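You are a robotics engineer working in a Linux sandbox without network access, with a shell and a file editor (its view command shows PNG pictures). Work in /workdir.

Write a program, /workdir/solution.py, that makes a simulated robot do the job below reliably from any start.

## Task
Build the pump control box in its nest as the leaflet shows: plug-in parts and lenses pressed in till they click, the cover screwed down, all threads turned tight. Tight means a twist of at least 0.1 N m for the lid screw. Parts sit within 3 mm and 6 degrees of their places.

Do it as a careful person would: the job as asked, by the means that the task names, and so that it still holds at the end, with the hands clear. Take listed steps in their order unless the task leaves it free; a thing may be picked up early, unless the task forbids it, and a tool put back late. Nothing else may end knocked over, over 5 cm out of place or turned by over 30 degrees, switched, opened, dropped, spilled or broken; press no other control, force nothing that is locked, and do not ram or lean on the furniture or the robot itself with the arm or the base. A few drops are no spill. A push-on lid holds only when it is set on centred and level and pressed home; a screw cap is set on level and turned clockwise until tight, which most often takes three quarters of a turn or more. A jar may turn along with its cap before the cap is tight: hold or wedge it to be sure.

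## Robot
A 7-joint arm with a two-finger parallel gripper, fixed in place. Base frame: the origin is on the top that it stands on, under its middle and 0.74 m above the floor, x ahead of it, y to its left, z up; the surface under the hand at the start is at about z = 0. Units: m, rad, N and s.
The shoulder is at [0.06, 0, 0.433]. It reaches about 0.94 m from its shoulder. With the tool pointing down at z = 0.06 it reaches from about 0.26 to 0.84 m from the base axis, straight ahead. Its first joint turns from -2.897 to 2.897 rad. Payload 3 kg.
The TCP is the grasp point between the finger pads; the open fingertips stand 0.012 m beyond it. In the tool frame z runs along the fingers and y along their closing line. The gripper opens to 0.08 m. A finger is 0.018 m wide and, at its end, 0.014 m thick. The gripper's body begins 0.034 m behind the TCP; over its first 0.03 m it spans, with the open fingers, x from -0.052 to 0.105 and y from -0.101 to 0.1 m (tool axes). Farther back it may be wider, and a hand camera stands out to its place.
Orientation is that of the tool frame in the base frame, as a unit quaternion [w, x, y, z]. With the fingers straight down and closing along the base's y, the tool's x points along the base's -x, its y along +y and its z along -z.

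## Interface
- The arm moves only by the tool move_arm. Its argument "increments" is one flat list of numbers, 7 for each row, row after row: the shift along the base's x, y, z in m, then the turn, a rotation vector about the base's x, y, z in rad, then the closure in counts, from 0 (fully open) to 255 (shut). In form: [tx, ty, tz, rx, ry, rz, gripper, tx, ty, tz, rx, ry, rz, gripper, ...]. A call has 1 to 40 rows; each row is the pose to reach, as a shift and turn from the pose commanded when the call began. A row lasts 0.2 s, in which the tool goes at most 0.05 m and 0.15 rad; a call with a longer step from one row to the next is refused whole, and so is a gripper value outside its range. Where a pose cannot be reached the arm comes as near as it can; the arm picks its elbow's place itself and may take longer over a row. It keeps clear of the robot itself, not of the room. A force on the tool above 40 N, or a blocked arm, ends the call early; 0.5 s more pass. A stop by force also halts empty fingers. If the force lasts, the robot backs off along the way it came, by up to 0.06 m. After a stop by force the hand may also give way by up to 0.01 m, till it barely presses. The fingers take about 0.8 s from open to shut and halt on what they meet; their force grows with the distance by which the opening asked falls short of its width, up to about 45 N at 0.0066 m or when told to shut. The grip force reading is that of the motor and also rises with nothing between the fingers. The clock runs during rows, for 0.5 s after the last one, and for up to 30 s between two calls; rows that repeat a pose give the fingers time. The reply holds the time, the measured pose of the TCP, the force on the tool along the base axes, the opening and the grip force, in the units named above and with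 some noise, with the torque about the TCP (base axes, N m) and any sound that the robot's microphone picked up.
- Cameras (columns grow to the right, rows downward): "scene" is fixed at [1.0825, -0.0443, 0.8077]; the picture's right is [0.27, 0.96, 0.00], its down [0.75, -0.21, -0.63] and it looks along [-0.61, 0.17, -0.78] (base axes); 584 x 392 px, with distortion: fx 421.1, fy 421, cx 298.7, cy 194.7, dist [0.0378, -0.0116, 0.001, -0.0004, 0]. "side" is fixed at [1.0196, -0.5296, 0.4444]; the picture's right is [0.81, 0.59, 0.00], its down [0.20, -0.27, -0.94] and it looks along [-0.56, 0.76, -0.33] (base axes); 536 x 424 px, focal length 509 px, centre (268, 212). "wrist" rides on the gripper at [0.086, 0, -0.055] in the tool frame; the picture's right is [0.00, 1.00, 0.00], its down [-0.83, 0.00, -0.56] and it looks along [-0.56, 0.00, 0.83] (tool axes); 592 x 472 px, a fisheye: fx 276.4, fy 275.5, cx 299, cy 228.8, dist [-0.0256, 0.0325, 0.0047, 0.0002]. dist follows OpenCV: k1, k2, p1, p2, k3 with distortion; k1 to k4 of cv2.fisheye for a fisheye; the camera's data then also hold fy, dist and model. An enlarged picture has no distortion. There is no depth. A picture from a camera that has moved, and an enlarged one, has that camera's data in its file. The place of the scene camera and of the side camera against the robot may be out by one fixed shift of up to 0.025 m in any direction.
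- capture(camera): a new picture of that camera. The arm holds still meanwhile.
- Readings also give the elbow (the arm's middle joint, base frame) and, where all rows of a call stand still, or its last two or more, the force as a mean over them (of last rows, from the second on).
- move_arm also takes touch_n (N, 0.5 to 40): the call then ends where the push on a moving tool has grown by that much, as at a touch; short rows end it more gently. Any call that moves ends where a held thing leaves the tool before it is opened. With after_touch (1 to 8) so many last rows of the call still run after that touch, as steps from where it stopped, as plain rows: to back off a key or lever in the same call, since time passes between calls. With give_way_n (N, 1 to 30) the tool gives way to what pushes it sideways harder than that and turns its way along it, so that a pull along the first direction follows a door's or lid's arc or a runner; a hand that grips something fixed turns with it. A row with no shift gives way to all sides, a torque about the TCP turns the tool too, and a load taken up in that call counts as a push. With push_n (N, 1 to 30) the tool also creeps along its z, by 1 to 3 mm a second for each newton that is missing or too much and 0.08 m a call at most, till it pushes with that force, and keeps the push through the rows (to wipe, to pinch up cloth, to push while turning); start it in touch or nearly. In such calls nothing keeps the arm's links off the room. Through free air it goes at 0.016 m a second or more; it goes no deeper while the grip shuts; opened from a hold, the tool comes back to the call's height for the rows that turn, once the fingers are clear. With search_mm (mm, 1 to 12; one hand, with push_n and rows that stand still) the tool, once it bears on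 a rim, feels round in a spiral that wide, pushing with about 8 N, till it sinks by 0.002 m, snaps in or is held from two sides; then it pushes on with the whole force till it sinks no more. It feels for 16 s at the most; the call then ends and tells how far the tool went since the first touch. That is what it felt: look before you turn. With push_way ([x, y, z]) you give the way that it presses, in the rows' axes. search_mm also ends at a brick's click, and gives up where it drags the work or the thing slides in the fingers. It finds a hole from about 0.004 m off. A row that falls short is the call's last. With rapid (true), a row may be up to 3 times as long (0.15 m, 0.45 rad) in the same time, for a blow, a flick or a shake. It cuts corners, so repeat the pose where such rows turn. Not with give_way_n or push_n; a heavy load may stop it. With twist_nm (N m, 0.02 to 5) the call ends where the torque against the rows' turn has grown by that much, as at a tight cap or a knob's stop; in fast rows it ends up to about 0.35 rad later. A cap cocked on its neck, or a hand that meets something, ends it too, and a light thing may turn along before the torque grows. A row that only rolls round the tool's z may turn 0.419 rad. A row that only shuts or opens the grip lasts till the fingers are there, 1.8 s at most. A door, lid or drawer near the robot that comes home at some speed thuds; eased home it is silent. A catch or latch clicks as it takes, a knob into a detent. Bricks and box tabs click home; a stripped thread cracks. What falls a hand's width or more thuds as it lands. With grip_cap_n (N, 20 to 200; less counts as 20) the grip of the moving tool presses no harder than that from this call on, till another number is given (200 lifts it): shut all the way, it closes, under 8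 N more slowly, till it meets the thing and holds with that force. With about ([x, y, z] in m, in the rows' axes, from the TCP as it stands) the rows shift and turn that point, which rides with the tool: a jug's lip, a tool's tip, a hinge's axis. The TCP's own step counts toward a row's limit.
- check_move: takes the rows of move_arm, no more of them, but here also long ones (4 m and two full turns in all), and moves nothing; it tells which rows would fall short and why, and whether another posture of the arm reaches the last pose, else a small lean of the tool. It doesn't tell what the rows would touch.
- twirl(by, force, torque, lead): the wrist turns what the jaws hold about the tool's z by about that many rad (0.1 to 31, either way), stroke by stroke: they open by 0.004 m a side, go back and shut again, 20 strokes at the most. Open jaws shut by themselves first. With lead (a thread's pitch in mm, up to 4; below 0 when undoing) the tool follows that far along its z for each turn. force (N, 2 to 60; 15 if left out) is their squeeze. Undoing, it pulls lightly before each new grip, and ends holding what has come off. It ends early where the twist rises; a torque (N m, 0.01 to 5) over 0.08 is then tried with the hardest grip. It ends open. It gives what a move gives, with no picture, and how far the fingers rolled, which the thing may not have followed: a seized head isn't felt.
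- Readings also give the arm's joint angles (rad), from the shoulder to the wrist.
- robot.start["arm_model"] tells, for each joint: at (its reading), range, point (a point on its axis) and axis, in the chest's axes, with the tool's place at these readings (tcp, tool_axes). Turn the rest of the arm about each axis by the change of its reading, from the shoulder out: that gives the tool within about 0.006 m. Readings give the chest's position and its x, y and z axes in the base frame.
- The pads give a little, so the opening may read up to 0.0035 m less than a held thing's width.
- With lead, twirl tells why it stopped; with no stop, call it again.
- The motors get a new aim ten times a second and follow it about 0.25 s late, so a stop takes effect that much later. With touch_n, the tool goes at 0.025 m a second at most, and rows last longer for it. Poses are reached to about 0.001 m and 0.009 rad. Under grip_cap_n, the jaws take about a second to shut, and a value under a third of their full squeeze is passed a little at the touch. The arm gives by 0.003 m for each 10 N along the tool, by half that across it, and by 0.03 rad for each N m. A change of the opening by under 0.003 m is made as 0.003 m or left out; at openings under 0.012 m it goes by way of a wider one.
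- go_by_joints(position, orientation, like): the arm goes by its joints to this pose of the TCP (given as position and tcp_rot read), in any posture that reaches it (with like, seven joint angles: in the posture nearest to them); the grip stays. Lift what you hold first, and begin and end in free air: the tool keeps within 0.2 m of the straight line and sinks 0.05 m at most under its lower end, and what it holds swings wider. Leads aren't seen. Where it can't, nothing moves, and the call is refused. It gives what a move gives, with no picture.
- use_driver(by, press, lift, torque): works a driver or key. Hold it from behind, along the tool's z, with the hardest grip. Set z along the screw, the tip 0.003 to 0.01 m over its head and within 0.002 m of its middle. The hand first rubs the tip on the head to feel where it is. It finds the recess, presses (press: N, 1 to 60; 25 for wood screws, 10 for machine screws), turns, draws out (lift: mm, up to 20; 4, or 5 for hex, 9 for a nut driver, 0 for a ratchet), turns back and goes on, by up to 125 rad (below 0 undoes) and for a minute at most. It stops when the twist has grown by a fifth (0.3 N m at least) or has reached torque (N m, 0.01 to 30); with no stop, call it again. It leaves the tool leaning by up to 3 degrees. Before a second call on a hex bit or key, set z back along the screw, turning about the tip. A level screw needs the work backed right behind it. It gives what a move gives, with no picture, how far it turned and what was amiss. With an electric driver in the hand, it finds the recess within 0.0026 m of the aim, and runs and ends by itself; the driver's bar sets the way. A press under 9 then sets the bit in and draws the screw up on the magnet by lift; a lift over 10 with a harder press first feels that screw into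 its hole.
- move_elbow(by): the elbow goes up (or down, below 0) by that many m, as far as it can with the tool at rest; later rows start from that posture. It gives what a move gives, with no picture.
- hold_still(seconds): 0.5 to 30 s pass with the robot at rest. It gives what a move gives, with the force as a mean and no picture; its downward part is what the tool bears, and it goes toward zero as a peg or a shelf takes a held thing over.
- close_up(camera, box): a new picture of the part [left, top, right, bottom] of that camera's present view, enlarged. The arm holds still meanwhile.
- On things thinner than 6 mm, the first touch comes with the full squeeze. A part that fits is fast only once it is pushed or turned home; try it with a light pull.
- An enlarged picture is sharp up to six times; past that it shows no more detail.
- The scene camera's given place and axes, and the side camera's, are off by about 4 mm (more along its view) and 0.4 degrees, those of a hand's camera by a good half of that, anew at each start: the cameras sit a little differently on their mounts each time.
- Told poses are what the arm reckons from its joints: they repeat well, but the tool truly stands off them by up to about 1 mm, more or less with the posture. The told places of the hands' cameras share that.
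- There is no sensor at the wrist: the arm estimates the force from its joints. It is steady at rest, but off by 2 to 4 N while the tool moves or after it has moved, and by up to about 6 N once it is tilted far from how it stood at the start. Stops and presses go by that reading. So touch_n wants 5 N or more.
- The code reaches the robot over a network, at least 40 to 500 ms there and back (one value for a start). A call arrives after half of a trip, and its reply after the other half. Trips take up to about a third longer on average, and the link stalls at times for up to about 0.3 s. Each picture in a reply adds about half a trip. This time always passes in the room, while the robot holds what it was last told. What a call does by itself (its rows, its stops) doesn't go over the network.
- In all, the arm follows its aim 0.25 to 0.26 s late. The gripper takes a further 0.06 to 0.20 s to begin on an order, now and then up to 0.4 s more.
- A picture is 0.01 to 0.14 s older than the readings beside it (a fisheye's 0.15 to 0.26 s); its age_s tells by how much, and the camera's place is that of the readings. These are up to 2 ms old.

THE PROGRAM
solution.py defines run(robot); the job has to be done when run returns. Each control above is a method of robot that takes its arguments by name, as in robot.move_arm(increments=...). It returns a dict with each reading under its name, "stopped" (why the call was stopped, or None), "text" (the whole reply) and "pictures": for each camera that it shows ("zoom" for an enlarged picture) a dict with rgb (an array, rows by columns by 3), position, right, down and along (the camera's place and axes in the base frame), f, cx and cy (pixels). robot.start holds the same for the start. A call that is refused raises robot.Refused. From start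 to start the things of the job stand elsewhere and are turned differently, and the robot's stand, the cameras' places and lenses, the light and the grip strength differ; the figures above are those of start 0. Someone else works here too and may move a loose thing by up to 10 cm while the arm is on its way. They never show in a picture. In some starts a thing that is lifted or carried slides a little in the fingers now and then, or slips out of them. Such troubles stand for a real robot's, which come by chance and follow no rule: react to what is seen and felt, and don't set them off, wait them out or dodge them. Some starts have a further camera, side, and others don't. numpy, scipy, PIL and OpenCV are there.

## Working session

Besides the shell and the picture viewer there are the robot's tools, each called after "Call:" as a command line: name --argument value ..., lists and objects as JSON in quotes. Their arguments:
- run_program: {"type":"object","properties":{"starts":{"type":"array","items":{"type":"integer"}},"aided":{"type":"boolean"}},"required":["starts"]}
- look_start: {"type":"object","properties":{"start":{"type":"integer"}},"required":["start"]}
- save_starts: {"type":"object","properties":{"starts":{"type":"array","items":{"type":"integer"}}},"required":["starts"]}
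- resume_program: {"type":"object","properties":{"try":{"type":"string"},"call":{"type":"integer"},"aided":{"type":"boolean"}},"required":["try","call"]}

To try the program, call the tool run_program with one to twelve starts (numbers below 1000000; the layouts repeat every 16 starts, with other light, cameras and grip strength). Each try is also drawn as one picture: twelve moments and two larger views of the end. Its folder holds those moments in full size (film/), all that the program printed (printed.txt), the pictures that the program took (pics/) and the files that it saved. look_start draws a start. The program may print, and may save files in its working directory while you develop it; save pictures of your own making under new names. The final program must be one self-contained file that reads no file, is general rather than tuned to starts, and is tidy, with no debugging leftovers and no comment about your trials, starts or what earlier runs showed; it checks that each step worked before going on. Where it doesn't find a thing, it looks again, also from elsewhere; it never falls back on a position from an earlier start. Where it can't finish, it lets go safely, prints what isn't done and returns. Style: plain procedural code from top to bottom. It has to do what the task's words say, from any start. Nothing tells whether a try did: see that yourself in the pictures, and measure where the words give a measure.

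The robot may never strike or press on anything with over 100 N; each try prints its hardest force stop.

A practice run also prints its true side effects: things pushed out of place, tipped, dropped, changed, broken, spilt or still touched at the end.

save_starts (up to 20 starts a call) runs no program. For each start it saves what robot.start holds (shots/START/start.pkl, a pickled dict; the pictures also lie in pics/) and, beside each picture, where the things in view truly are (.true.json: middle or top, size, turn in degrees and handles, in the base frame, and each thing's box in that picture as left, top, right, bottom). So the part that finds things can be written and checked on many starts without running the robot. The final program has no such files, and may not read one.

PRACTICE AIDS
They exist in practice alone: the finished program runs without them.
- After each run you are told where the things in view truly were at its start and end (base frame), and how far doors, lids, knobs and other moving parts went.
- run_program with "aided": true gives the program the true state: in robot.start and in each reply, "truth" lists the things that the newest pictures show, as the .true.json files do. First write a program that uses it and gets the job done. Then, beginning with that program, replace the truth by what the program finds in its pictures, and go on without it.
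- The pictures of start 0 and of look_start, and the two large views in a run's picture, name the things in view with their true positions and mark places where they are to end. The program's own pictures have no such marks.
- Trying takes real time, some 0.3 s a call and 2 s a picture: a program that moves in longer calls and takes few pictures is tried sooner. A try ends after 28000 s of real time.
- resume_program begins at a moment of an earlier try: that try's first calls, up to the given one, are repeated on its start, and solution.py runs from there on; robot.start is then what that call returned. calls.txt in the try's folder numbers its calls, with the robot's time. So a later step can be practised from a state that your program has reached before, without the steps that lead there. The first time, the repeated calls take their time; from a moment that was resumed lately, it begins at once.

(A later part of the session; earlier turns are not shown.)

```bash
cd /workdir; cat src/d_cam.py src/f_world.py src/g_plan.py
```

```text
# ---------------------------------------------------------------- the hand camera

def nudge(x):
    """A small displacement: three shifts in mm, three turns in degrees."""
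    return frame(x[:3], rot(np.radians(x[3:6])))


def told_pose(picture):
    u, _, vt = np.linalg.svd(np.array([picture[axis] for axis in ("right", "down", "along")]).T)
    return frame(1000 * np.array(picture["position"]), u @ vt)


def view_of(picture):
    told = told_pose(picture)
    return SimpleNamespace(rgb=picture["rgb"], told=told, pose=told @ cell.eye, tool=cell.tool,
                           f=np.array([picture["f"], picture.get("fy", picture["f"])]),
                           centre=np.array([picture["cx"], picture["cy"]]),
                           fisheye=picture["dist"] if picture.get("model") == "fisheye" else None,
                           size=np.array(picture["rgb"].shape[1::-1]), gap=cell.gap, tints={},
                           soft=cv2.GaussianBlur(np.sqrt(picture["rgb"].astype(np.float32)), (0, 0), 0.8))


def project(view, points, pose=None):
    pose = view.pose if pose is None else pose
    p = (np.asarray(points, float) - pose[:3, 3]) @ pose[:3, :3]
    if view.fisheye is None:
        return p[..., :2] / np.maximum(p[..., 2:], 1.0) * view.f + view.centre
    r = norm(p[..., :2], axis=-1, keepdims=True) + 1e-9
    t = np.arctan2(r, p[..., 2:])
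    k = view.fisheye
    return p[..., :2] / r * t * (1 + k[0] * t ** 2 + k[1] * t ** 4 + k[2] * t ** 6 + k[3] * t ** 8) * view.f + view.centre


def steady():
    """Pictures are a little older than their readings, so the arm has to be at rest."""
    note(cell.robot.hold_still(seconds=0.5))


def capture():
    steady()
    return view_of(note(cell.robot.capture(camera="wrist"))["pictures"]["wrist"])


def enlarge(place, radius):
    """An enlarged picture of what lies within radius of a place."""
    steady()
    eye = cell.tool @ cell.mount @ cell.eye
    half = np.clip(cell.lens.f[0] * np.arctan(radius / norm(place - eye[:3, 3])), 36, 200)
    middle = np.clip(project(cell.lens, place, eye), half, cell.lens.size - half)
    box = [int(v) for v in (*(middle - half), *(middle + half))]
    return view_of(note(cell.robot.close_up(camera="wrist", box=box))["pictures"]["zoom"])


# ---------------------------------------------------------------- what lies where

KINDS = ["cover", "base", "leaflet", "board", "driver", "strip", "relay", "module", "motor plug", "mains plug",
         "fuse", "fuse", "grommet", "grommet", "grommet", "capacitor", "sensor plug",
         "green lens", "red lens", "screw", "screw"]
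LATTICE = np.array(list(itertools.product(np.linspace(-1, 1, 5), repeat=3)))


def new_thing(number, kind):
    """sure: it was last seen at its pose; loose: it stands free; fallen: it may lie anyhow; done: it is built in;
    spoilt: the tool poses from which taking it went wrong."""
    return SimpleNamespace(number=number, kind=kind, form=SHAPES[kind], pose=None, seen_from=np.inf, sure=False,
                           loose=kind not in ("base", "strip", "driver", "leaflet"), fallen=False, done=False,
                           spoilt=[])


def things(kind):
    return [thing for thing in cell.things if thing.kind == kind]


def is_small(thing):
    return thing.form.radius < 50


def middle_of(thing):
    return apply(thing.pose, thing.form.middle)


def obstacles(*skipped):
    """The solids and poses of all that stands about."""
    return [(STAND, np.eye(4))] + [(thing.form.solids, thing.pose) for thing in cell.things
                                   if thing.pose is not None and thing not in (cell.held, *skipped)]


def screens(view, thing):
    """All that may hide a thing in a view."""
    held = [(cell.held.form.solids, view.tool @ cell.grip)] if cell.held not in (None, thing) else []
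    doubted = [other for other in cell.things if not other.sure]
    return obstacles(thing, *doubted) + held + [(hand_solids(view.gap), view.tool)]


def is_sharp(view, form, place):
    """Whether a shape at that place is within a view, and large enough there to be told."""
    ray = place - view.pose[:3, 3]
    return in_sight(view, place[None], ())[0] and form.radius * view.f[0] / norm(ray) > 26


def on_bench(place):
    x, y, _ = apply(inv(cell.base.pose), place) if cell.base.sure else (0, 0, 0)
    return -640 < x < 560 and -290 < y < 380 and norm(place[:2]) < 1050


def note_pose(thing, pose, view):
    """Takes a measured pose over, unless a nearer look has told the same."""
    distance = norm(apply(pose, thing.form.middle) - view.pose[:3, 3])
    if not thing.sure or distance < 1.3 * thing.seen_from or norm(pose[:3, 3] - thing.pose[:3, 3]) > 5:
        thing.pose, thing.seen_from = pose, distance
    thing.sure = True


def recheck(view, thing):
    """Measures a thing anew. Gives whether it is still there, or None if the view can't tell."""
    if not is_sharp(view, thing.form, middle_of(thing)):
        return None
    others = screens(view, thing)
    result = fit([view], thing.form, thing.pose, (4, 4, 0, 0, 0, 4), (4, 3, 2, 1, 0.6, 0.6), others)
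    if result.shown < 0.5:
        return None
    if result.support < 0.6 and is_small(thing):
        place = middle_of(thing) * [1, 1, 0]
        result = match(view, thing.form, place, 10, [shifted(thing.pose, -place)], others)
    if result.support < 0.5:
        return None if result.shown < 0.7 else False
    note_pose(thing, result.pose, view)
    return True


def unexplained(view, thing):
    """The pixels that have a thing's colour and belong to nothing that is known."""
    mask = (tint(view, thing.form.signs[0][0]) > 0.5).astype(np.uint8)
    if thing.form.colour == "grey":
        mask &= cv2.morphologyEx(view.soft[..., 1], cv2.MORPH_GRADIENT, np.ones((3, 3))) > 0.6
    known = [(STAND, np.eye(4)), (hand_solids(view.gap), view.tool)]
    for other in cell.things:
        if other.sure:
            floor = thing.fallen and not is_small(other) and other.form.colour != thing.form.colour
            known.append((other.form.solids[int(floor):], view.tool @ cell.grip if other is cell.held else other.pose))
    for solids, T in known:
        for solid in solids:
            corners = apply(T, solid[:3] + (solid[3:6] + 2) * LATTICE)
            corners = corners[unit(corners - view.pose[:3, 3]) @ view.pose[:3, 2] > 0.15]
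            if len(corners) > 2:
                cv2.fillConvexPoly(mask, cv2.convexHull(project(view, corners).astype(np.int32)), 0)
    return mask


def floor_under(view, spot, rise):
    """The place on the highest floor over which a pixel shows something, rise mm above it."""
    places = [ground(view, spot, rise) - rise * Z]
    for host in cell.things:
        if host.sure and host.kind in ("base", "board", "cover", "strip") and host is not cell.held:
            floor = host.form.solids[0]
            place = ground(view, spot, host.pose[2, 3] + floor[2] + floor[5] + rise) - rise * Z
            if (np.abs(apply(inv(host.pose), place) - floor[:3]) < floor[3:6])[:2].all():
                places.append(place)
    return max(places, key=lambda place: place[2])


def rests_of(thing):
    return thing.form.rests if thing.fallen else thing.form.rests[:1]


def patches(view, thing):
    """The places where a view shows a patch of a thing's colour and size."""
    form = thing.form
    rise = np.mean([apply(rest, form.middle)[2] for rest in rests_of(thing)])
    scale = view.f[0] / (1.2 * (view.pose[2, 3] - rise))
    if form.radius * scale < 20:
        return []
    bridge = np.ones((int(form.gaps / 2 * scale) * 2 + 1,) * 2)
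    _, _, sizes, spots = cv2.connectedComponentsWithStats(cv2.morphologyEx(unexplained(view, thing), cv2.MORPH_CLOSE, bridge))
    places = []
    for area, spot in zip(sizes[1:, cv2.CC_STAT_AREA], spots[1:]):
        place = floor_under(view, spot, rise) if thing.fallen else ground(view, spot, rise) - rise * Z
        area = area * (norm(place + rise * Z - view.pose[:3, 3]) / view.f[0]) ** 2
        if form.patch < area < 12 * form.radius ** 2 and on_bench(place) and is_sharp(view, form, place + rise * Z):
            places.append(place)
    return places


def seek(view, thing):
    """Looks for a thing among the patches of a view that nothing else explains."""
    form, others, found = thing.form, screens(view, thing), []
    for place in patches(view, thing):
        result = match(view, form, place, 6 + form.radius * (0.8 if thing.fallen else 0.5), rests_of(thing), others)
        signed = in_sight(view, apply(result.pose, form.signs[-1][1]), others).mean() > 0.5
        if signed and result.shown > 0.5 and result.support > (0.68 if thing.sure else 0.58):
            found.append(result)
    if found:
        thing.sure = False
        note_pose(thing, max(found, key=lambda result: result.support).pose, view)
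        if thing.kind == "strip":
            for part, x in zip(things("green lens") + things("red lens") + things("screw"), (0, 45, 90, 135)):
                part.pose, part.sure, part.loose = thing.pose @ at(x, 0, 4), True, False


def scan(view):
    """Checks the loose things that a view shows, and looks in it for those that are missing or have moved."""
    open_cases = []
    for thing in cell.things:
        if thing is not cell.held and (thing.loose or not thing.sure):
            there = recheck(view, thing) if thing.sure else False
            thing.sure = there is not False
            if there is False or (there is None and is_small(thing)):
                open_cases.append(thing)
    for thing in sorted(open_cases, key=lambda thing: thing.sure):
        if thing.fallen or thing.kind not in ("green lens", "red lens", "screw"):
            seek(view, thing)


# ---------------------------------------------------------------- room and reach

def balls_along(profile, half_width):
    """Balls (x, y, z, radius) on a profile of (x, height over the TCP), drawn out along the tool's y."""
    corners = np.array(profile, float)
    line = np.unique(np.vstack([np.linspace(a, b, 2 + int(norm(b - a) / 12)) for a, b in zip(corners, corners[1:])]), axis=0)
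    return [(x, y, -height, 2.5) for x, height in line for y in np.linspace(-half_width, half_width, int(half_width / 4.5))]


BODY = np.array([*balls_along([(-30, 100), (-30, 60), (-21, 44), (-13, 35), (13, 35), (21, 44), (30, 60), (30, 100)], 102),
                 *balls_along([(-53, 85), (-53, 44), (-28, 44)], 18),
                 *balls_along([(30, 75), (80, 47), (107, 63.5), (116, 87)], 20), (0, 0, -150, 62), (0, 0, -215, 62)])
FINGER = np.array([(x, share * np.interp(height, (6.3, 22.7), (14, 25.5)), -height, 0) for x in np.linspace(-9, 9, 5)
                   for height in (-12, -7, -1, 6, 10, 14, 18, 23, 29) for share in (0, 0.5, 1)])
HOVER = 55
PITCHES = np.radians([0, 10, -10, 20, -20, 28, -28, 34, -34, 45, 56])


def room_round(points, radii, skipped):
    """The least distance, up to 30 mm, between balls and what stands about."""
    least = 30.0
    for solids, T in obstacles(*skipped):
        local = apply(inv(T), points)
        low, high = (solids[:, :3] - solids[:, 3:6]).min(0), (solids[:, :3] + solids[:, 3:6]).max(0)
        near = np.maximum(low - local, local - high).max(1) < radii + least
        if near.any():
            least = min(least, (depth_in(solids, local[near]) - radii[near]).min())
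    return least


def hand_room(tool, opening, *skipped):
    finger = FINGER + [0, opening / 2, 0, 0]
    balls = np.r_[BODY, finger, finger * [1, -1, 1, 1]]
    points = apply(tool, balls[:, :3])
    over_bench = (points[:, 2] - balls[:, 3]).min()
    return min(room_round(points, balls[:, 3], skipped), 3 * over_bench)


def load_room(thing, pose):
    return room_round(apply(pose, thing.form.skin), np.zeros(len(thing.form.skin)), [thing])


def strain(tool):
    """Below zero where the arm takes a tool pose with ease, its elbow up."""
    turn = wrist_roll(tool)[0]
    flange = backed(tool, 207)[:3, 3] - cell.shoulder
    out = toward(heading(flange))
    outward, aside = np.arcsin(tool[:3, 2] @ out), np.arcsin(tool[:3, 2] @ np.cross(Z, out))
    far, high = norm(flange[:2]) - 88 * np.cos(outward), flange[2] - 88 * np.sin(outward)
    span = np.hypot(far, high)
    forearm = np.arctan2(far, -high) - np.arccos(min((392.8 ** 2 + span ** 2 - 326.7 ** 2) / (2 * 392.8 * span), 1))
    bend = forearm - outward - 0.212
    return max((span - 706) / 200, (215 - span) / 200, -1.85 - turn, turn - 3.4, -0.48 - bend,
               abs(aside) - 0.3 - 1.2 * max(bend, 0))


def travel(goal, opening=None):
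    """Goes to a tool pose by the lowest way that is clear, for the hand and for what it holds."""
    def room(tool):
        load = load_room(cell.held, tool @ cell.grip) if cell.held else 30
        return min(hand_room(tool, max(cell.gap, cell.opening)), load)

    def lifted(tool, height):
        return shifted(tool, max(height - tool[2, 3], 0) * Z)

    if opening is not None:
        cell.opening = opening
    start = cell.aim
    ease = max(0.05, strain(start), strain(goal)) + 0.01
    half = glide(start, goal, 10)
    half = half[len(half) // 2]
    detours = [[], *([shifted(half, out * toward(bearing(half[:3, 3])))] for out in (60, -60, 150))]
    exits = [start, shifted(start, 40 * toward(bearing(start[:3, 3])))]
    for need in (min(15, room(start) - 1.5, room(goal) - 1.5), 3):
        for height, first, detour in itertools.product(range(60, 401, 20), exits, detours):
            corners = [first, *(lifted(T, height) for T in (first, *detour, goal)), goal]
            corners = [B for A, B in zip([start] + corners, corners) if apart(A, B) > 0.01]
            poses = [T for A, B in zip([start] + corners, corners) for T in glide(A, B, 18)]
            if all(strain(T) < ease for T in poses) and all(room(T) > need for T in poses[2::4] + poses):
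                move(*corners, goal, step=30 if cell.held else 45)
                raise_elbow()
                if apart(cell.tool, goal) > 4:
                    move(goal, goal)
                if apart(cell.tool, goal) > 4:
                    raise Setback("the arm does not reach its pose")
                return
    raise Setback("there is no clear way for the hand")


def look_at(place, height, facing):
    """Brings the camera to see a place from above, looking about toward facing. Gives whether it could."""
    ring = place + 60 * np.array([toward(angle) for angle in range(6)])
    options = []
    for turn, slant in itertools.product(np.arange(-1.6, 3.3, 0.4), (0.36, 0.6, 0.15)):
        yaw = bearing(place) + turn
        tool = hand(place * [1, 1, 0] + (86 - slant * (height + 55 - place[2])) * toward(yaw) + height * Z, yaw)
        if strain(tool) < 0 and hand_room(tool, cell.opening) > 15:
            eye = (tool @ cell.mount)[:3, 3]
            hidden = np.any([blocked(solids, apply(inv(T), ring), apply(inv(T), eye)).any(1)
                             for solids, T in obstacles() if solids[:, 2].max() > 90], 0)
            options.append((abs(wrap(yaw - facing)) + 3 * abs(slant - 0.36) + 3 * hidden.mean(), len(options), tool))
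    if options:
        travel(min(options)[2])
    return bool(options)


# ---------------------------------------------------------------- choosing a grip

def posture(pose):
    """0 for a thing that stands upright, 1 for one that lies, 2 for one on its head."""
    return int(round(1 - pose[2, 2]))


def lowest(thing, pose):
    return apply(pose, thing.form.skin)[:, 2].min()


def pad_middle(height, pitch):
    """How far toward the hand from its tip a pitched pad has its middle, at a height over that tip."""
    slope = abs(np.sin(pitch)) + 1e-6
    return np.sign(pitch) * (height * slope + (np.clip(-height / slope, -9, 9) + 9) / 2) / np.cos(pitch)


def grips_for(thing, askew):
    """The ways to take a thing, the best first. Askew, the pads turn it square to themselves as they shut."""
    form, R, lying = thing.form, thing.pose[:3, :3], posture(thing.pose) == 1
    solid = form.solids[form.handle]
    middle = apply(thing.pose, solid[:3])
    top, floor = middle[2] + abs(R[2]) @ solid[3:6], lowest(thing, thing.pose)
    if posture(thing.pose) == 2:
        top = floor + form.size[2]
    widths = form.size if is_small(thing) else 2 * solid[3:6]
    if form.repeat:
        ways = [(heading(R[:, k]) + side * np.pi / 2, widths[k]) for k in (0, 1) for side in (-1, 1)
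                if abs(R[2, k]) < 0.7 and widths[k] < 60]
    else:
        ways = [(heading(R[:, 2]) + turn, widths[0]) for turn in np.arange(0, 6.2, np.pi if lying else np.pi / 12)]
    depths = form.overlaps if posture(thing.pose) == 0 else (min(top - floor, 22), min(top - floor, 22) - 4)
    errors = itertools.product((0, 0.25, -0.25, 0.5, -0.5) if form.repeat or lying else (0,), (0, 0.18, -0.18, 0.35, -0.35))
    shifts = ([(aside, *error) for error in errors if any(error) for aside in (0, -8, 8)] if askew
              else [(aside, 0, 0) for aside in (0, -4, 4, -8, 8)])
    roll_now, grips = wrist_roll(cell.tool)[0], []
    for (yaw, width), pitch, depth, (aside, skew, tilt) in itertools.product(ways, PITCHES, depths, shifts):
        length = 2 * abs(toward(yaw) @ R) @ solid[3:6]
        tips = max(top - depth, floor + 1.5 + 9 * abs(np.sin(pitch)))
        if abs(aside) > 0.31 * length * bool(form.repeat or lying) or (tilt and top - tips < 5 + width / 2 * abs(tilt)):
            continue
        touch = max(middle[2], floor + 4) if lying else (top + tips) / 2
        place = middle + (aside - pad_middle(touch - tips, pitch)) * toward(yaw)
        square = backed(hand([*place[:2], tips], yaw, pitch), 12)
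        pivot = frame([*middle[:2], touch])
        tool = pivot @ frame(0, rot(skew * Z) @ rot(tilt * square[:3, 0])) @ inv(pivot) @ square
        if strain(tool) < 0 and strain(backed(tool, HOVER)) < 0:
            cost = (3 * abs(pitch) + 3 * abs(skew) + 6 * abs(tilt) + (depths[0] - depth) / 8 + abs(aside) / 5
                    + width / 8 + 8 * max(strain(tool) + 0.08, 0) + 0.15 * abs(wrist_roll(tool)[0] - roll_now)
                    + sum(2 / (1 + apart(tool, other) / 10) for other in thing.spoilt))
            grips.append(SimpleNamespace(cost=cost, tool=tool, width=width, depth=depth, hold=inv(square) @ thing.pose,
                                         span=width + length * abs(skew) + depth * abs(tilt), pitch=pitch, askew=askew))
    return sorted(grips, key=lambda grip: grip.cost)


def seatings(thing, grip, host, seats):
    """The ways to put a thing into one of its seats. Some things may be let go a little short of it."""
    if grip.askew or np.arccos(min(-grip.hold[2, 2], 1)) > thing.form.lean:
        return []
    shorts = (0, 4, 8) if thing.kind == "screw" else (0, 5) if thing.form.clicks and grip.depth < 8 else (0,)
    return [SimpleNamespace(cost=short + 10 * rank, host=host, seat=seat, place=seat @ at(0, 0, 0, turn), short=short)
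            for rank, seat in enumerate(seats) for short in shorts
            for turn in np.arange(0, 6.2, thing.form.repeat or np.pi / 12)]


def free_spots(thing):
    """Places on the bench in front of the nest with room all round, the nearest first."""
    spots = apply(cell.base.pose, [(x, y, 0) for x in range(-250, 351, 40) for y in (-150, -195)])
    spots = [spot for spot in spots if 350 < norm((spot - cell.shoulder)[:2]) < 580
             and room_round(spot[None] + 10 * Z, np.array([thing.form.radius]), [thing]) > 20]
    return sorted(spots, key=lambda spot: norm(spot - thing.pose[:3, 3]))


def stagings(thing, grip, spots, wanted):
    """The ways to set a thing down in the wanted posture, so that it is handy for the next grip."""
    options = []
    for quarter, spare, turn in itertools.product((0, 1, -1), (0, 0.1, 0.2), np.arange(-2, 5) * np.pi / 4):
        pitch = grip.pitch + quarter * (np.pi / 2 - spare)
        pose = hand(np.zeros(3), turn, pitch) @ grip.hold
        foot = abs(toward(turn) @ pose[:3, :3]) @ (thing.form.size - 3) / thing.form.size[2]
        if (abs(pitch) > 1.1 or posture(pose) != wanted or spare > 0.55 * foot * abs(quarter)
                or (wanted == 1 and pose[0, 2] < 0.9) or (wanted == 2 and abs(np.sin(turn)) > 0.1)):
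            continue
        pose = shifted(pose, -apply(pose, thing.form.middle) * [1, 1, 0] - lowest(thing, pose) * Z)
        options += [SimpleNamespace(cost=rank + 30 * spare, host=None, place=at(*spot, bearing(spot)) @ pose, short=0)
                    for rank, spot in enumerate(spots[:6])]
    return options


def release_width(width):
    return max(width + 3.3, 12.5)


def end_pose(way, hold, lift=0.0):
    """The tool pose that holds a thing lift mm over its place."""
    place = way.place if way.host is None else way.host.pose @ way.place
    return shifted(place, lift * Z) @ inv(hold)


def best_way(thing, grip, ways, need):
    """Of the ways to put a thing, the cheapest that is within reach and leaves the fingers room to open."""
    ends = [(way, end_pose(way, grip.hold, way.short)) for way in ways]
    turn = wrist_roll(grip.tool)[0]
    for way, tool in sorted(ends, key=lambda end: end[0].cost + abs(wrist_roll(end[1])[0] - turn)):
        if strain(tool) < 0 and all(hand_room(T, release_width(grip.width), thing) > need for T in
                                    (tool, backed(tool, 12), backed(tool, 30), backed(tool, HOVER), shifted(tool, 25 * Z))):
            return way
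    return None


def choose_grip(thing, host, seats):
    """A grip with room for the fingers, and where it takes the thing: to a seat if it can, else to a handier place."""
    def room_for(grip, need):
        return (all(hand_room(backed(grip.tool, back), grip.span + 2 * need + 4, thing) > need for back in (0, 12, 30, HOVER))
                and all(load_room(thing, backed(grip.tool, back) @ grip.hold) > 1 for back in (20, 38, HOVER)))

    spots, now = free_spots(thing), posture(thing.pose)
    postures = [wanted for wanted in (now - 1, now) if wanted >= (thing.kind == "screw")]
    for askew in (False, True) if is_small(thing) else (False,):
        grips = grips_for(thing, askew)
        for wanted, need, grip in itertools.product((None, *postures), (4, 2, 0.6), grips):
            ways = seatings(thing, grip, host, seats) if wanted is None else stagings(thing, grip, spots, wanted)
            way = ways and room_for(grip, max(need, 1.5)) and best_way(thing, grip, ways, need)
            if way:
                grip.opening = grip.span + 2 * max(need, 1.5) + 4
                return grip, way
    return None, None
```

```bash
cd /workdir; cat src/e_fit.py; cat dev/hooks.py dev/res.py dev/lg.sh dev/off.py dev/sv.py
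```

```text
# ---------------------------------------------------------------- matching shapes to pictures

HUES = {"red": (3, 9), "orange": (23, 9), "yellow": (44, 11), "lemon": (62, 22), "green": (125, 22), "teal": (171, 12),
        "blue": (218, 22)}


def ramp(values, none, full):
    return np.clip((values - none) / (full - none), 0, 1)


def tint(view, colour):
    """How surely each pixel has a colour, from 0 to 1."""
    if colour not in view.tints:
        balanced = (cv2.GaussianBlur(view.rgb.astype(float), (0, 0), 0.7) / cell.grey).astype(np.float32)
        hue, saturation, value = cv2.split(cv2.cvtColor(balanced, cv2.COLOR_RGB2HSV))
        if colour in HUES:
            middle, spread = HUES[colour]
            off = np.abs((hue - middle + 180) % 360 - 180)
            sure = ramp(saturation, 0.2, 0.45) * ramp(off, spread + 5, spread) * ramp(value, 8, 16)
        elif colour == "black":
            usual = cv2.medianBlur(cv2.resize(view.rgb[..., 1], (64, 64), interpolation=cv2.INTER_AREA), 31)
            sure = ramp(value / (cv2.resize(usual, view.size) + 1.0), 0.7, 0.45) * ramp(saturation * value, 30, 20)
        elif colour == "white":
            sure = ramp(value / np.percentile(value, 97), 0.5, 1.0) * ramp(saturation, 0.4, 0.25)
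        else:
            sure = ramp(saturation, 0.4, 0.25)
        view.tints[colour] = sure.astype(np.float32)
    return view.tints[colour]


def in_sight(view, points, others):
    """Which points lie in the picture with nothing in front of them."""
    eye, spots = view.pose[:3, 3], project(view, points)
    seen = ((spots > 4) & (spots < view.size - 5)).all(1) & (unit(points - eye) @ view.pose[:3, 2] > 0.5)
    for solids, T in others:
        seen &= ~blocked(solids, apply(inv(T), points), apply(inv(T), eye)).any(1)
    return seen


def outline(view, form, pose, others=()):
    """The edges of a shape that a view can show, as points in the shape's frame and in the picture."""
    eye = apply(inv(pose), view.pose[:3, 3])
    core, first, second, along = (form.edges[:, k:k + 3] for k in (0, 3, 6, 9))
    radius, owner = form.edges[:, 12], form.edges[:, 13]
    ray = unit(eye - core)
    a, b = (first * ray).sum(1), (second * ray).sum(1)
    crease = (a > 0) & (b > 0)
    out = unit(np.where(crease[:, None], first + second, abs(b)[:, None] * first + abs(a)[:, None] * second))
    points = core + radius[:, None] * out + 0.1 * ray * (owner < 0)[:, None]
    keep = np.flatnonzero((a * b < 0) | (crease & (radius < 2.5) & (np.minimum(a, b) > 0.1)))
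    rest = owner[:, None] != np.arange(len(form.solids))
    keep = keep[~(blocked(form.solids, points[keep], eye) & rest[keep]).any(1)]
    beside = points[keep] + 0.5 * out[keep]
    backed = (blocked(form.solids, beside - 300 * ray[keep], eye) & rest[keep])[:, :form.matched].any(1)
    outer = ~backed & (owner[keep] >= 0) & ~crease[keep]
    spots, ahead, aside = project(view, apply(pose, [points[keep], points[keep] + along[keep], beside]))
    across = unit(ahead - spots)[:, ::-1] * [1, -1]
    scale = view.f[0] / norm(points[keep] - eye, axis=1)
    weight = np.where(crease[keep], 0.3, 1.0) * np.clip(norm(ahead - spots, axis=1) / scale, 0.1, 1)
    seen = in_sight(view, apply(pose, points[keep]), others)
    across *= np.where((across * (aside - spots)).sum(1, keepdims=True) < 0, -1, 1)
    return SimpleNamespace(points=points[keep][seen], spots=spots[seen], across=across[seen], scale=scale[seen],
                           outer=outer[seen], weight=weight[seen] / max(weight.sum(), 1))


def trace(view, form, pose, reach, others=()):
    """Looks across each edge of a shape, reach mm to either side, for the edge in the picture."""
    edge = outline(view, form, pose, others)
    if len(edge.points) < 5:
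        return None
    span = max(2.0, reach * np.median(edge.scale))
    steps = np.arange(-np.ceil(span) - 2.5, np.ceil(span) + 2.6, 0.5)
    line = edge.spots[:, None] + steps[:, None] * edge.across[:, None]
    grids = [(line + aside * edge.across[:, None, ::-1] * [1, -1]).astype(np.float32) for aside in range(-2, 3)]
    light, colour = (np.mean([cv2.remap(layer, grid, None, cv2.INTER_LINEAR, borderMode=cv2.BORDER_REPLICATE)
                              for grid in grids], 0) for layer in (view.soft, tint(view, form.colour)))
    slope, steps = norm(light[:, 5:-3] - light[:, 3:-5], axis=2), steps[5:-5]
    left, middle, right = slope[:, :-2], slope[:, 1:-1], slope[:, 2:]
    peaks = middle * ((middle >= left) & (middle > right))
    leaves = ramp(colour[:, :-10] - colour[:, 10:], 0.1, 0.6) * edge.outer[:, None]
    best = np.arange(len(line)), (np.sqrt(peaks) * (0.15 + leaves) * np.exp(-(steps / span) ** 2)).argmax(1)
    offset = steps[best[1]] + 0.25 * (left - right)[best] / np.minimum((left - 2 * middle + right)[best], -1e-3)
    strength = ramp(peaks[best], 0.1, 0.3)
    close = np.exp(-(offset / np.maximum(1.0, (0.35 + form.radius / 200) * edge.scale)) ** 2)
    return SimpleNamespace(view=view, points=edge.points, spots=edge.spots + offset[:, None] * edge.across,
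                           across=edge.across / edge.scale[:, None],
                           weight=edge.weight * strength * (1 + min(reach, 3) * leaves[best]),
                           shown=edge.weight.sum(), support=edge.weight @ (strength * close) / edge.weight.sum())


def signs_agree(view, form, pose, others):
    """How well the picture has a shape's colours where they belong, from 0 to 1."""
    agree = 1.0
    for colour, points in form.signs:
        points = apply(pose, points)
        u, v = np.round(project(view, points[in_sight(view, points, others)])).astype(int).T
        if len(u) > 2:
            agree *= ramp(tint(view, colour)[v, u].mean(), -0.1, 0.25)
    return agree


def fit(views, form, pose, slack, reaches, others=(), axes=np.eye(3), eye_slack=np.zeros(6)):
    """Moves a shape till its edges lie on those in the pictures.

    slack tells how far each of the six ways of a nudge is expected to go, along the given axes;
    eye_slack does the same for the camera on its mount.
    """
    pivot = frame(apply(pose, form.middle), axes)
    slack, x = np.r_[slack, eye_slack], np.zeros(12)
    free = np.flatnonzero(slack)

    def moved(x):
        return pivot @ nudge(x[:6] * slack[:6]) @ inv(pivot) @ pose, cell.eye @ nudge(x[6:] * slack[6:])

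    def misses(x):
        T, eye = moved(x)
        return np.concatenate([((project(t.view, apply(T, t.points), t.view.told @ eye) - t.spots) * t.across).sum(1)
                               for t in traces])

    for reach in reaches:
        for view in views:
            view.pose = view.told @ moved(x)[1]
        traces = [t for t in (trace(view, form, moved(x)[0], reach, others) for view in views) if t]
        if not traces:
            return SimpleNamespace(pose=pose, eye=cell.eye, support=0.0, shown=0.0)
        miss = misses(x)
        slopes = np.array([misses(x + 0.01 * np.eye(12)[k]) - miss for k in free]).T / 0.01
        trust, step = 1500 * np.concatenate([t.weight for t in traces]), np.zeros(len(free))
        for _ in range(6):
            weight = trust / (1 + ((miss + slopes @ step) / (0.35 * reach)) ** 2)
            step = -np.linalg.solve(slopes.T * weight @ slopes + np.eye(len(free)), slopes.T @ (weight * miss) + x[free])
        x[free] += step
    pose, eye = moved(x)
    return SimpleNamespace(pose=pose, eye=eye, shown=np.mean([t.shown for t in traces]),
                           support=np.mean([t.support * signs_agree(t.view, form, pose, others) for t in traces]))


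def ground(view, spots, height):
    """Where the rays through pixels meet a level plane."""
    flat = (np.asarray(spots, float) - view.centre) / view.f
    if view.fisheye is None:
        rays = np.concatenate([flat, np.ones_like(flat[..., :1])], -1)
    else:
        angles = np.linspace(0, 1.5, 300)
        bent = angles * (1 + sum(k * angles ** (2 * i + 2) for i, k in enumerate(view.fisheye)))
        angle = np.interp(norm(flat, axis=-1, keepdims=True), bent, angles)
        rays = np.concatenate([unit(flat) * np.sin(angle), np.cos(angle)], -1)
    rays = rays @ view.pose[:3, :3].T
    return view.pose[:3, 3] + rays * (height - view.pose[2, 3]) / np.minimum(rays[..., 2:], -0.05)


def edge_maps(view, corner, zoom, size):
    """For eight directions, how well an edge runs near each pixel of a rescaled cut-out."""
    soft = cv2.GaussianBlur(view.soft, (0, 0), 0.6 / zoom)
    cut = cv2.warpAffine(soft, np.c_[zoom * np.eye(2), -zoom * corner], (size, size), borderMode=cv2.BORDER_REPLICATE)
    dx, dy = cv2.Sobel(cut, cv2.CV_32F, 1, 0) / 8, cv2.Sobel(cut, cv2.CV_32F, 0, 1) / 8
    full = np.sqrt((dx ** 2 + dy ** 2).sum(2)) + 1e-6
    maps = []
    for angle in np.arange(8) * np.pi / 8:
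        part = norm(dx * np.cos(angle) + dy * np.sin(angle), axis=2)
        sharp = part - 0.8 * cv2.blur(part, (9, 9))
        edge = np.clip(sharp / 0.3, 0, 1) * (part / full) ** 6
        maps.append(cv2.GaussianBlur(cv2.dilate(edge.astype(np.float32), np.ones((3, 3))), (0, 0), 1.0))
    return np.array(maps)


def match(view, form, place, radius, rests, others):
    """The best pose of a shape that rests, in one of the given ways, within radius of a place."""
    grain = form.radius / 36
    middle = place + apply(rests[0], form.middle)[2] * Z
    zoom = norm(middle - view.pose[:3, 3]) / view.f[0] / grain
    size = 2 * (int(1.5 * radius / grain) + 80)
    corner = project(view, middle) - size / 2 / zoom
    maps = edge_maps(view, corner, zoom, size)
    steps = np.arange(-radius, radius + grain, 2 * grain)
    shifts = np.array([(x, y, 0) for x in steps for y in steps if np.hypot(x, y) < radius + 2 * grain])
    found = []
    for rest in rests:
        scores, poses = [], []
        for yaw in np.arange(0, (form.repeat if abs(rest[2, 2]) > 0.9 else 2 * np.pi) + 0.01, np.radians(5)):
            pose = at(*place, yaw) @ rest
            edge = outline(view, form, pose, others[-1:])
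            some = slice(None, None, 1 + len(edge.points) // 90)
            spots = project(view, apply(pose, edge.points[some]) + shifts[:, None])
            cells = np.clip((spots - corner) * zoom + 0.5, 0, size - 1).astype(int)
            way = np.round(heading(edge.across[some].T) * 8 / np.pi).astype(int) % 8
            score = maps[way, cells[..., 1], cells[..., 0]] @ edge.weight[some] * some.step
            for colour, points in form.signs:
                spots = project(view, apply(pose, points[::1 + len(points) // 40]) + shifts[:, None])
                cells = np.clip(spots + 0.5, 0, view.size - 1).astype(int)
                score += 0.4 * tint(view, colour)[cells[..., 1], cells[..., 0]].mean(1)
            scores.append(score.max())
            poses.append(shifted(pose, shifts[score.argmax()]))
        scores = np.array(scores)
        peaks = scores * (scores >= np.maximum(np.roll(scores, 1), np.roll(scores, -1)))
        found += [fit([view], form, poses[k], (9, 9, 0, 0, 0, 9), grain * np.array([6, 4, 3, 2, 1, 1]), others)
                  for k in np.argsort(-peaks)[:4]]
    return max(found, key=lambda result: result.support * min(result.shown, 0.7))


# ================================================================ development hooks
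import pickle, time, sys, traceback, os
np.set_printoptions(precision=1, suppress=True, linewidth=200)
DEV = SimpleNamespace(n=0, t=0, calls=0, fits=[], t0=time.time())
def P(*a):
    with open('log.txt', 'a') as f: f.write(' '.join(map(str, ('%4.0f c%d' % (DEV.t, DEV.calls), *a))) + '\n')
def xyy(T): return np.array([*T[:3, 3], np.degrees(heading(T[:3, 0]))])
def six(T): return np.r_[T[:3, 3], np.degrees(rotvec(T[:3, :3]))]
_note = note
def note(r):
    DEV.t = r.get('t', DEV.t); DEV.calls += 1
    _note(r)
    if 'fingers rolled' in r: P('   twirl', r['fingers rolled'], r.get('strokes'), cell.tool[:3, 3], cell.force)
    if r.get('stopped') or r.get('heard'): P('   >>', str(r.get('stopped'))[:150], r.get('heard') or '', cell.tool[:3, 3], 'gap %.1f' % cell.gap, cell.force)
    return r
def state():
    ix = lambda t: None if t is None else t.number
    return dict(things=[{k: v for k, v in vars(t).items() if k != 'form'} for t in getattr(cell, 'things', [])], held=ix(cell.held),
                **{k: getattr(cell, k, None) for k in ('shoulder', 'eye', 'grey', 'grip', 'width', 'opening', 'aim', 'mount', 'tool', 'gap')})
_view_of = view_of
def view_of(p):
    v = _view_of(p); DEV.n += 1; v.n = DEV.calls - 1
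    cv2.imwrite('v%03d.png' % v.n, v.rgb[:, :, ::-1])
    pickle.dump(({k: x for k, x in vars(v).items() if k not in ('soft', 'tints', 'rgb')}, state()), open('v%03d.pkl' % v.n, 'wb'))
    return v
def wrapf(name, show):
    f = globals()[name]
    def g(*a, **k):
        t = time.process_time(); r = f(*a, **k); s = show(r, *a, **k)
        if s is not None: P(name, s, '(%.1fs)' % (time.process_time() - t) if time.process_time() - t > 1.5 else '')
        return r
    globals()[name] = g
_fit = fit
def fit(views, form, pose, *a, **k):
    r = _fit(views, form, pose, *a, **k)
    who = sys._getframe(1); who = who.f_back if who.f_code.co_name == '<genexpr>' else who
    DEV.fits.append(r.support); DEV.best = max(DEV.fits[-3:])
    if who.f_code.co_name not in ('match', 'recheck', 'measure', 'see_in_seat'):
        P('   fit', who.f_code.co_name, [n for n in SHAPES if SHAPES[n] is form][0], 'v%d' % views[0].n, '%.2f/%.2f' % (r.support, r.shown), six(inv(pose) @ r.pose))
    return r
_scan = scan
def scan(v):
    t = time.process_time(); old = {x.number: (x.sure, x.pose) for x in cell.things}; _scan(v); o = []
    for x in cell.things:
        s, p = old[x.number]
        if s and not x.sure: o.append('LOST ' + x.kind)
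        elif x.sure and (not s or norm((p - x.pose)[:3, 3]) > 3): o.append(('MOVED ' if s else '') + x.kind + str(xyy(x.pose).round().astype(int)) + ('' if posture(x.pose) == 0 or x.kind == 'leaflet' else ' P%d' % posture(x.pose)))
    if o or time.process_time() - t > 3: P('scan v%d' % v.n, '; '.join(o), '(%.1fs)' % (time.process_time() - t))
wrapf('calibrate', lambda r, v: f'{len(v)} base {xyy(cell.base.pose)} eye {cell.eye[:3, 3]} {np.degrees(rotvec(cell.eye[:3, :3])).round(2).tolist()} mounts {np.array([(inv(w.tool) @ w.told)[:3, 3] for w in v[:3]]).ravel()}')
wrapf('choose_grip', lambda r, t, h, s: 'none' if r[0] is None else f'{t.kind} at {xyy(t.pose)} yaw {np.degrees(heading(-r[0].tool[:3, 0])):.0f} pitch {np.degrees(r[0].pitch):.0f} w {r[0].width:.0f} d {r[0].depth:.0f} open {r[0].opening:.0f} askew {r[0].askew} final {bool(r[1].host)} short {r[1].short}')
wrapf('press', lambda r, f, **k: f'{f} {cell.tool[:3, 3]} F {cell.force}' if f > 4 else None)
wrapf('feel_in', lambda r, t, w: f'proud {standing_proud(w):.1f}')
wrapf('take', lambda r, *a: f'gap {cell.gap:.1f}')
wrapf('press_with_fingertips', lambda r, *a: '%.1f' % r)
wrapf('see_in_seat', lambda r, t, s: f'v{DEV.calls - 1} {DEV.best:.2f} {six(inv(s) @ t.pose)}')
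_check_grip = check_grip
def check_grip(v, t):
    g = cell.grip; DEV.fits = []; _check_grip(v, t); P('check_grip v%d kept %.2f slid %.2f' % (v.n, DEV.fits[0], max(DEV.fits[1:])), (cell.grip - g)[:3, 3], np.degrees(rotvec(cell.grip[:3, :3] @ g[:3, :3].T)))
_build_in = build_in
def build_in(kind, host, seat):
    pickle.dump(state(), open('s%03d.pkl' % (DEV.calls - 1), 'wb')); P('====', kind, 'real %.0f' % (time.time() - DEV.t0)); _build_in(kind, host, seat)
_run = run
def run(robot):
    try: _run(robot)
    except Exception: traceback.print_exc(file=sys.stdout)
    P('END real %.0f' % (time.time() - DEV.t0))
    sys.stdout.write('real %.0f ' % (time.time() - DEV.t0) + ' | '.join(DEV.said)[-500:] + '\n')
DEV.said = []
def print(*a):
    DEV.said.append('c%d ' % DEV.calls + ' '.join(map(str, a))[:70]); P('PRINT', *a)
# usage: res.py run call  -> solution.py that resumes there
import sys,glob,pickle,base64,os,zlib
run,n=int(sys.argv[1]),int(sys.argv[2]); d=sorted(glob.glob(f'/workdir/runs/{run:03d}_*'))[0]
st=pickle.load(open(f'{d}/s{n:03d}.pkl','rb'))
lens=st.get('lens') or pickle.load(open(f'{d}/v000.pkl','rb'))[0]; st['lens']=lens
open('/tmp/extra.py','w').write(f'''
import base64, zlib
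ST = pickle.loads(zlib.decompress(base64.b64decode({base64.b64encode(zlib.compress(pickle.dumps(st)))!r})))
def begin(robot):
    cell.robot, cell.heard = robot, ""
    DEV.calls = {n}; note(robot.start)
    for k, x in ST.items():
        if k not in ('things', 'held', 'tool', 'gap') and x is not None: setattr(cell, k, x)
    cell.lens = SimpleNamespace(**ST['lens']); cell.held = None
    cell.things = [SimpleNamespace(**{{**vars(new_thing(t['number'], t['kind'])), **t}}) for t in ST['things']]; cell.base = things('base')[0]
def survey(): pass
_steps = leaflet_steps
def leaflet_steps():
    return [(k, h, [s for s in seats if not any(t.done and norm((t.pose - h.pose @ s)[:3, 3]) < 10 for t in things(k))]) for k, h, seats in _steps()]
_state = state
def state(): return dict(_state(), lens=ST['lens'])
''' + (open(sys.argv[3]).read() if len(sys.argv)>3 else ''))
os.system('sh /workdir/dev/mk.sh /tmp/extra.py'); print(os.path.basename(d))
# lg.sh run_dir_glob from_call to_call [width]
awk -v a=$2 -v b=$3 '{c=substr($2,2)+0; if (c>=a && c<=b) print}' /workdir/runs/$1/log.txt | sed 's/; the commanded pose[^[]*/ /; s/askew False //; s/final True short 0//; s/the force on the tool changed by as much as was asked/TOUCH/; s/stopped in row/row/; s/  */ /g' | cut -c1-${4:-170}
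import sys,glob,pickle,time,os
G=globals()
for f in sorted(glob.glob('/workdir/src/[a-z]_*.py')): exec(compile(open(f).read(),f,'exec'),G)
np.set_printoptions(precision=2,suppress=True,linewidth=170)
cell.mount=frame((86, 0, -55), np.array([[0, 1, 0], [-0.8269, 0, -0.5624], [-0.5624, 0, 0.8269]]).T); cell.eye=np.eye(4); cell.shoulder=np.array([60.,0,433])
def V(s,n):
    v=pickle.load(open(f'/workdir/data/{s}/{n}.pkl' if not n.startswith('/') else n,'rb')); v.pose=v.told@cell.eye; v.soft=cv2.GaussianBlur(np.sqrt(v.rgb.astype(np.float32)),(0,0),0.8); v.tints={}; v.name=n; return v
def TRUTH(s): return pickle.load(open(f'/workdir/data/{s}/truth.pkl','rb'))
NAMES={'cable grommet':'grommet','control board':'board','control box cover':'cover','fuse carrier':'fuse','motor relay':'relay','program module':'module','plug-in capacitor':'capacitor','green lamp lens':'green lens','red lamp lens':'red lens','lid screw':'screw'}
def tpose(t):
    c=np.array(t['centre'])*1000; k=NAMES.get(t['name'],t['name']); return k,at(c[0],c[1],4 if k in('screw','green lens','red lens') else 0,np.radians(t['yaw']))
def draw(v,form,pose,im=None,s=1,col=(255,0,255),others=()):
    if im is None: im=cv2.resize(v.rgb,None,fx=s,fy=s,interpolation=cv2.INTER_CUBIC)[:,:,::-1].copy()
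    e=outline(v,form,pose,others)
    for u,o in zip((e.spots+.5)*s-.5,e.outer):
        cv2.circle(im,tuple((u*16).astype(int)),16,col if o else (0,255,255),-1,cv2.LINE_AA,4)
    return im
def sheet(ims,cols,out='/workdir/pics/m.png',size=None):
    if size: ims=[cv2.resize(i,None,fx=size/i.shape[1],fy=size/i.shape[1],interpolation=cv2.INTER_AREA) for i in ims]
    H=max(i.shape[0] for i in ims);W=max(i.shape[1] for i in ims)
    ims=[cv2.copyMakeBorder(i,0,H-i.shape[0],0,W-i.shape[1],0) for i in ims]
    while len(ims)%cols: ims.append(np.zeros_like(ims[0]))
    cv2.imwrite(out,np.vstack([np.hstack(ims[i:i+cols]) for i in range(0,len(ims),cols)]))
def label(im,t):
    cv2.putText(im,t,(4,22),0,0.8,(0,0,0),4); cv2.putText(im,t,(4,22),0,0.8,(0,255,255),2); return im
def xyy(T): return np.array([*T[:3,3],np.degrees(heading(T[:3,0]))])

def balance(s):
    flat=V(s,'sw2').rgb.reshape(-1,3).astype(float); plain=flat[(flat.min(1)>0.65*flat.max(1))&(flat.max(1)>50)&(flat.max(1)<245)]
    cell.grey=np.median(plain/plain[:,1:2],0)
def ortho(v,F,x0,x1,y0,y1,res,step=10):
    a,b=np.meshgrid(np.arange(x0,x1,res),np.arange(y1,y0,-res)); uv=project(v,apply(F,np.stack([a,b,0*a],-1))).astype(np.float32)
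    im=cv2.remap(v.rgb,uv,None,cv2.INTER_CUBIC)[:,:,::-1].copy()
    for x in range(-2000,2000,step):
        if x0<x<x1:
            cv2.putText(im,str(x),(int((x-x0)/res)-12,12),0,0.35,(0,255,255),1) if x%(2*step)==0 else 0
            for y in range(-2000,2000,step):
                if y0<y<y1:
                    cv2.circle(im,(int(round((x-x0)/res)),int(round((y1-y)/res))),1,(255,0,255),-1)
                    if x-step<=x0 and y%(2*step)==0: cv2.putText(im,str(y),(0,int((y1-y)/res)+4),0,0.35,(0,255,255),1)
    return im
def tune(build,p,steps,cases,rounds=3,slack=(3,3,0,0,0,3),reaches=(1.5,.8,.8)):
    # cases: list of (start,[views],pose,eye)
    p=dict(p)
    def val(p,upd=False):
        f=build(**p); o=[]
        for c in cases:
            cell.eye,cell.grey=c['eye'],c['grey']; r=fit(c['views'],f,c['pose'],slack,reaches,c.get('others',())); o.append(r.support)
            if upd: c['pose']=r.pose
        return np.mean(o)
    val(p,True); best=val(p,True); print('start',round(best,4))
    for k in range(rounds):
        for n,h in steps.items():
            h=h/2**k
            for it in range(5):
                a,b=val({**p,n:p[n]-h}),val({**p,n:p[n]+h})
                if max(a,b)<=best: break
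                p[n]+=h if b>a else -h; val(p,True); best=val(p)
        print(round(best,4),{n:round(v,2) for n,v in p.items()})
    return p
def case(s,names,pose):
    EY=pickle.load(open('/workdir/dev/eyes.pkl','rb')); cell.eye=EY[s][0]; balance(s)
    return dict(views=[V(s,n) for n in names],pose=pose,eye=cell.eye,grey=cell.grey,s=s)
def fresh():
    cell.things=[new_thing(*it) for it in enumerate(KINDS)]; cell.base=things('base')[0]; cell.held=None
def drawall(v):
    im=None
    for t in cell.things:
        if t.sure and t is not cell.held: im=draw(v,t.form,t.pose,im,others=screens(v,t))
    return im if im is not None else v.rgb[:,:,::-1].copy()

def load(run,n,restore=True):
    d=sorted(glob.glob(f'/workdir/runs/{run:03d}_*'))[0] if isinstance(run,int) else run
    vv,st=pickle.load(open(f'{d}/v{n:03d}.pkl','rb')); v=SimpleNamespace(**vv)
    v.rgb=cv2.imread(f'{d}/v{n:03d}.png')[:,:,::-1].copy(); v.soft=cv2.GaussianBlur(np.sqrt(v.rgb.astype(np.float32)),(0,0),0.8); v.tints={}
    if restore: put(st)
    return v
def put(st):
    for k,x in st.items():
        if k not in('things','held') and x is not None: setattr(cell,k,x)
    cell.things=[SimpleNamespace(**t,form=SHAPES[t['kind']]) for t in st['things']]
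    cell.held=None if st['held'] is None else cell.things[st['held']]
    if cell.things: cell.base=things('base')[0]
def known(v,s=1):
    im=cv2.resize(v.rgb,None,fx=s,fy=s,interpolation=cv2.INTER_CUBIC)[:,:,::-1].copy()
    for t in cell.things:
        if t.pose is not None: draw(v,t.form,v.tool@cell.grip if t is cell.held else t.pose,im,s,(255,0,255) if t.sure else (0,0,255))
    return label(im,'v%d'%v.n)
exec(open('/workdir/dev/off.py').read())
run=int(sys.argv[1]); raw='r' in sys.argv; ns=[int(a) for a in sys.argv[2:] if a!='r']; ims=[]
for n in ns:
    v=load(run,n); ims.append(label(v.rgb[:,:,::-1].copy(),'v%d'%n) if raw else known(v))
sheet(ims,min(len(ns),2 if len(ns) in(2,4) else 3),size=None if len(ns)==1 else 700 if len(ns) in (2,4) else 560)
```

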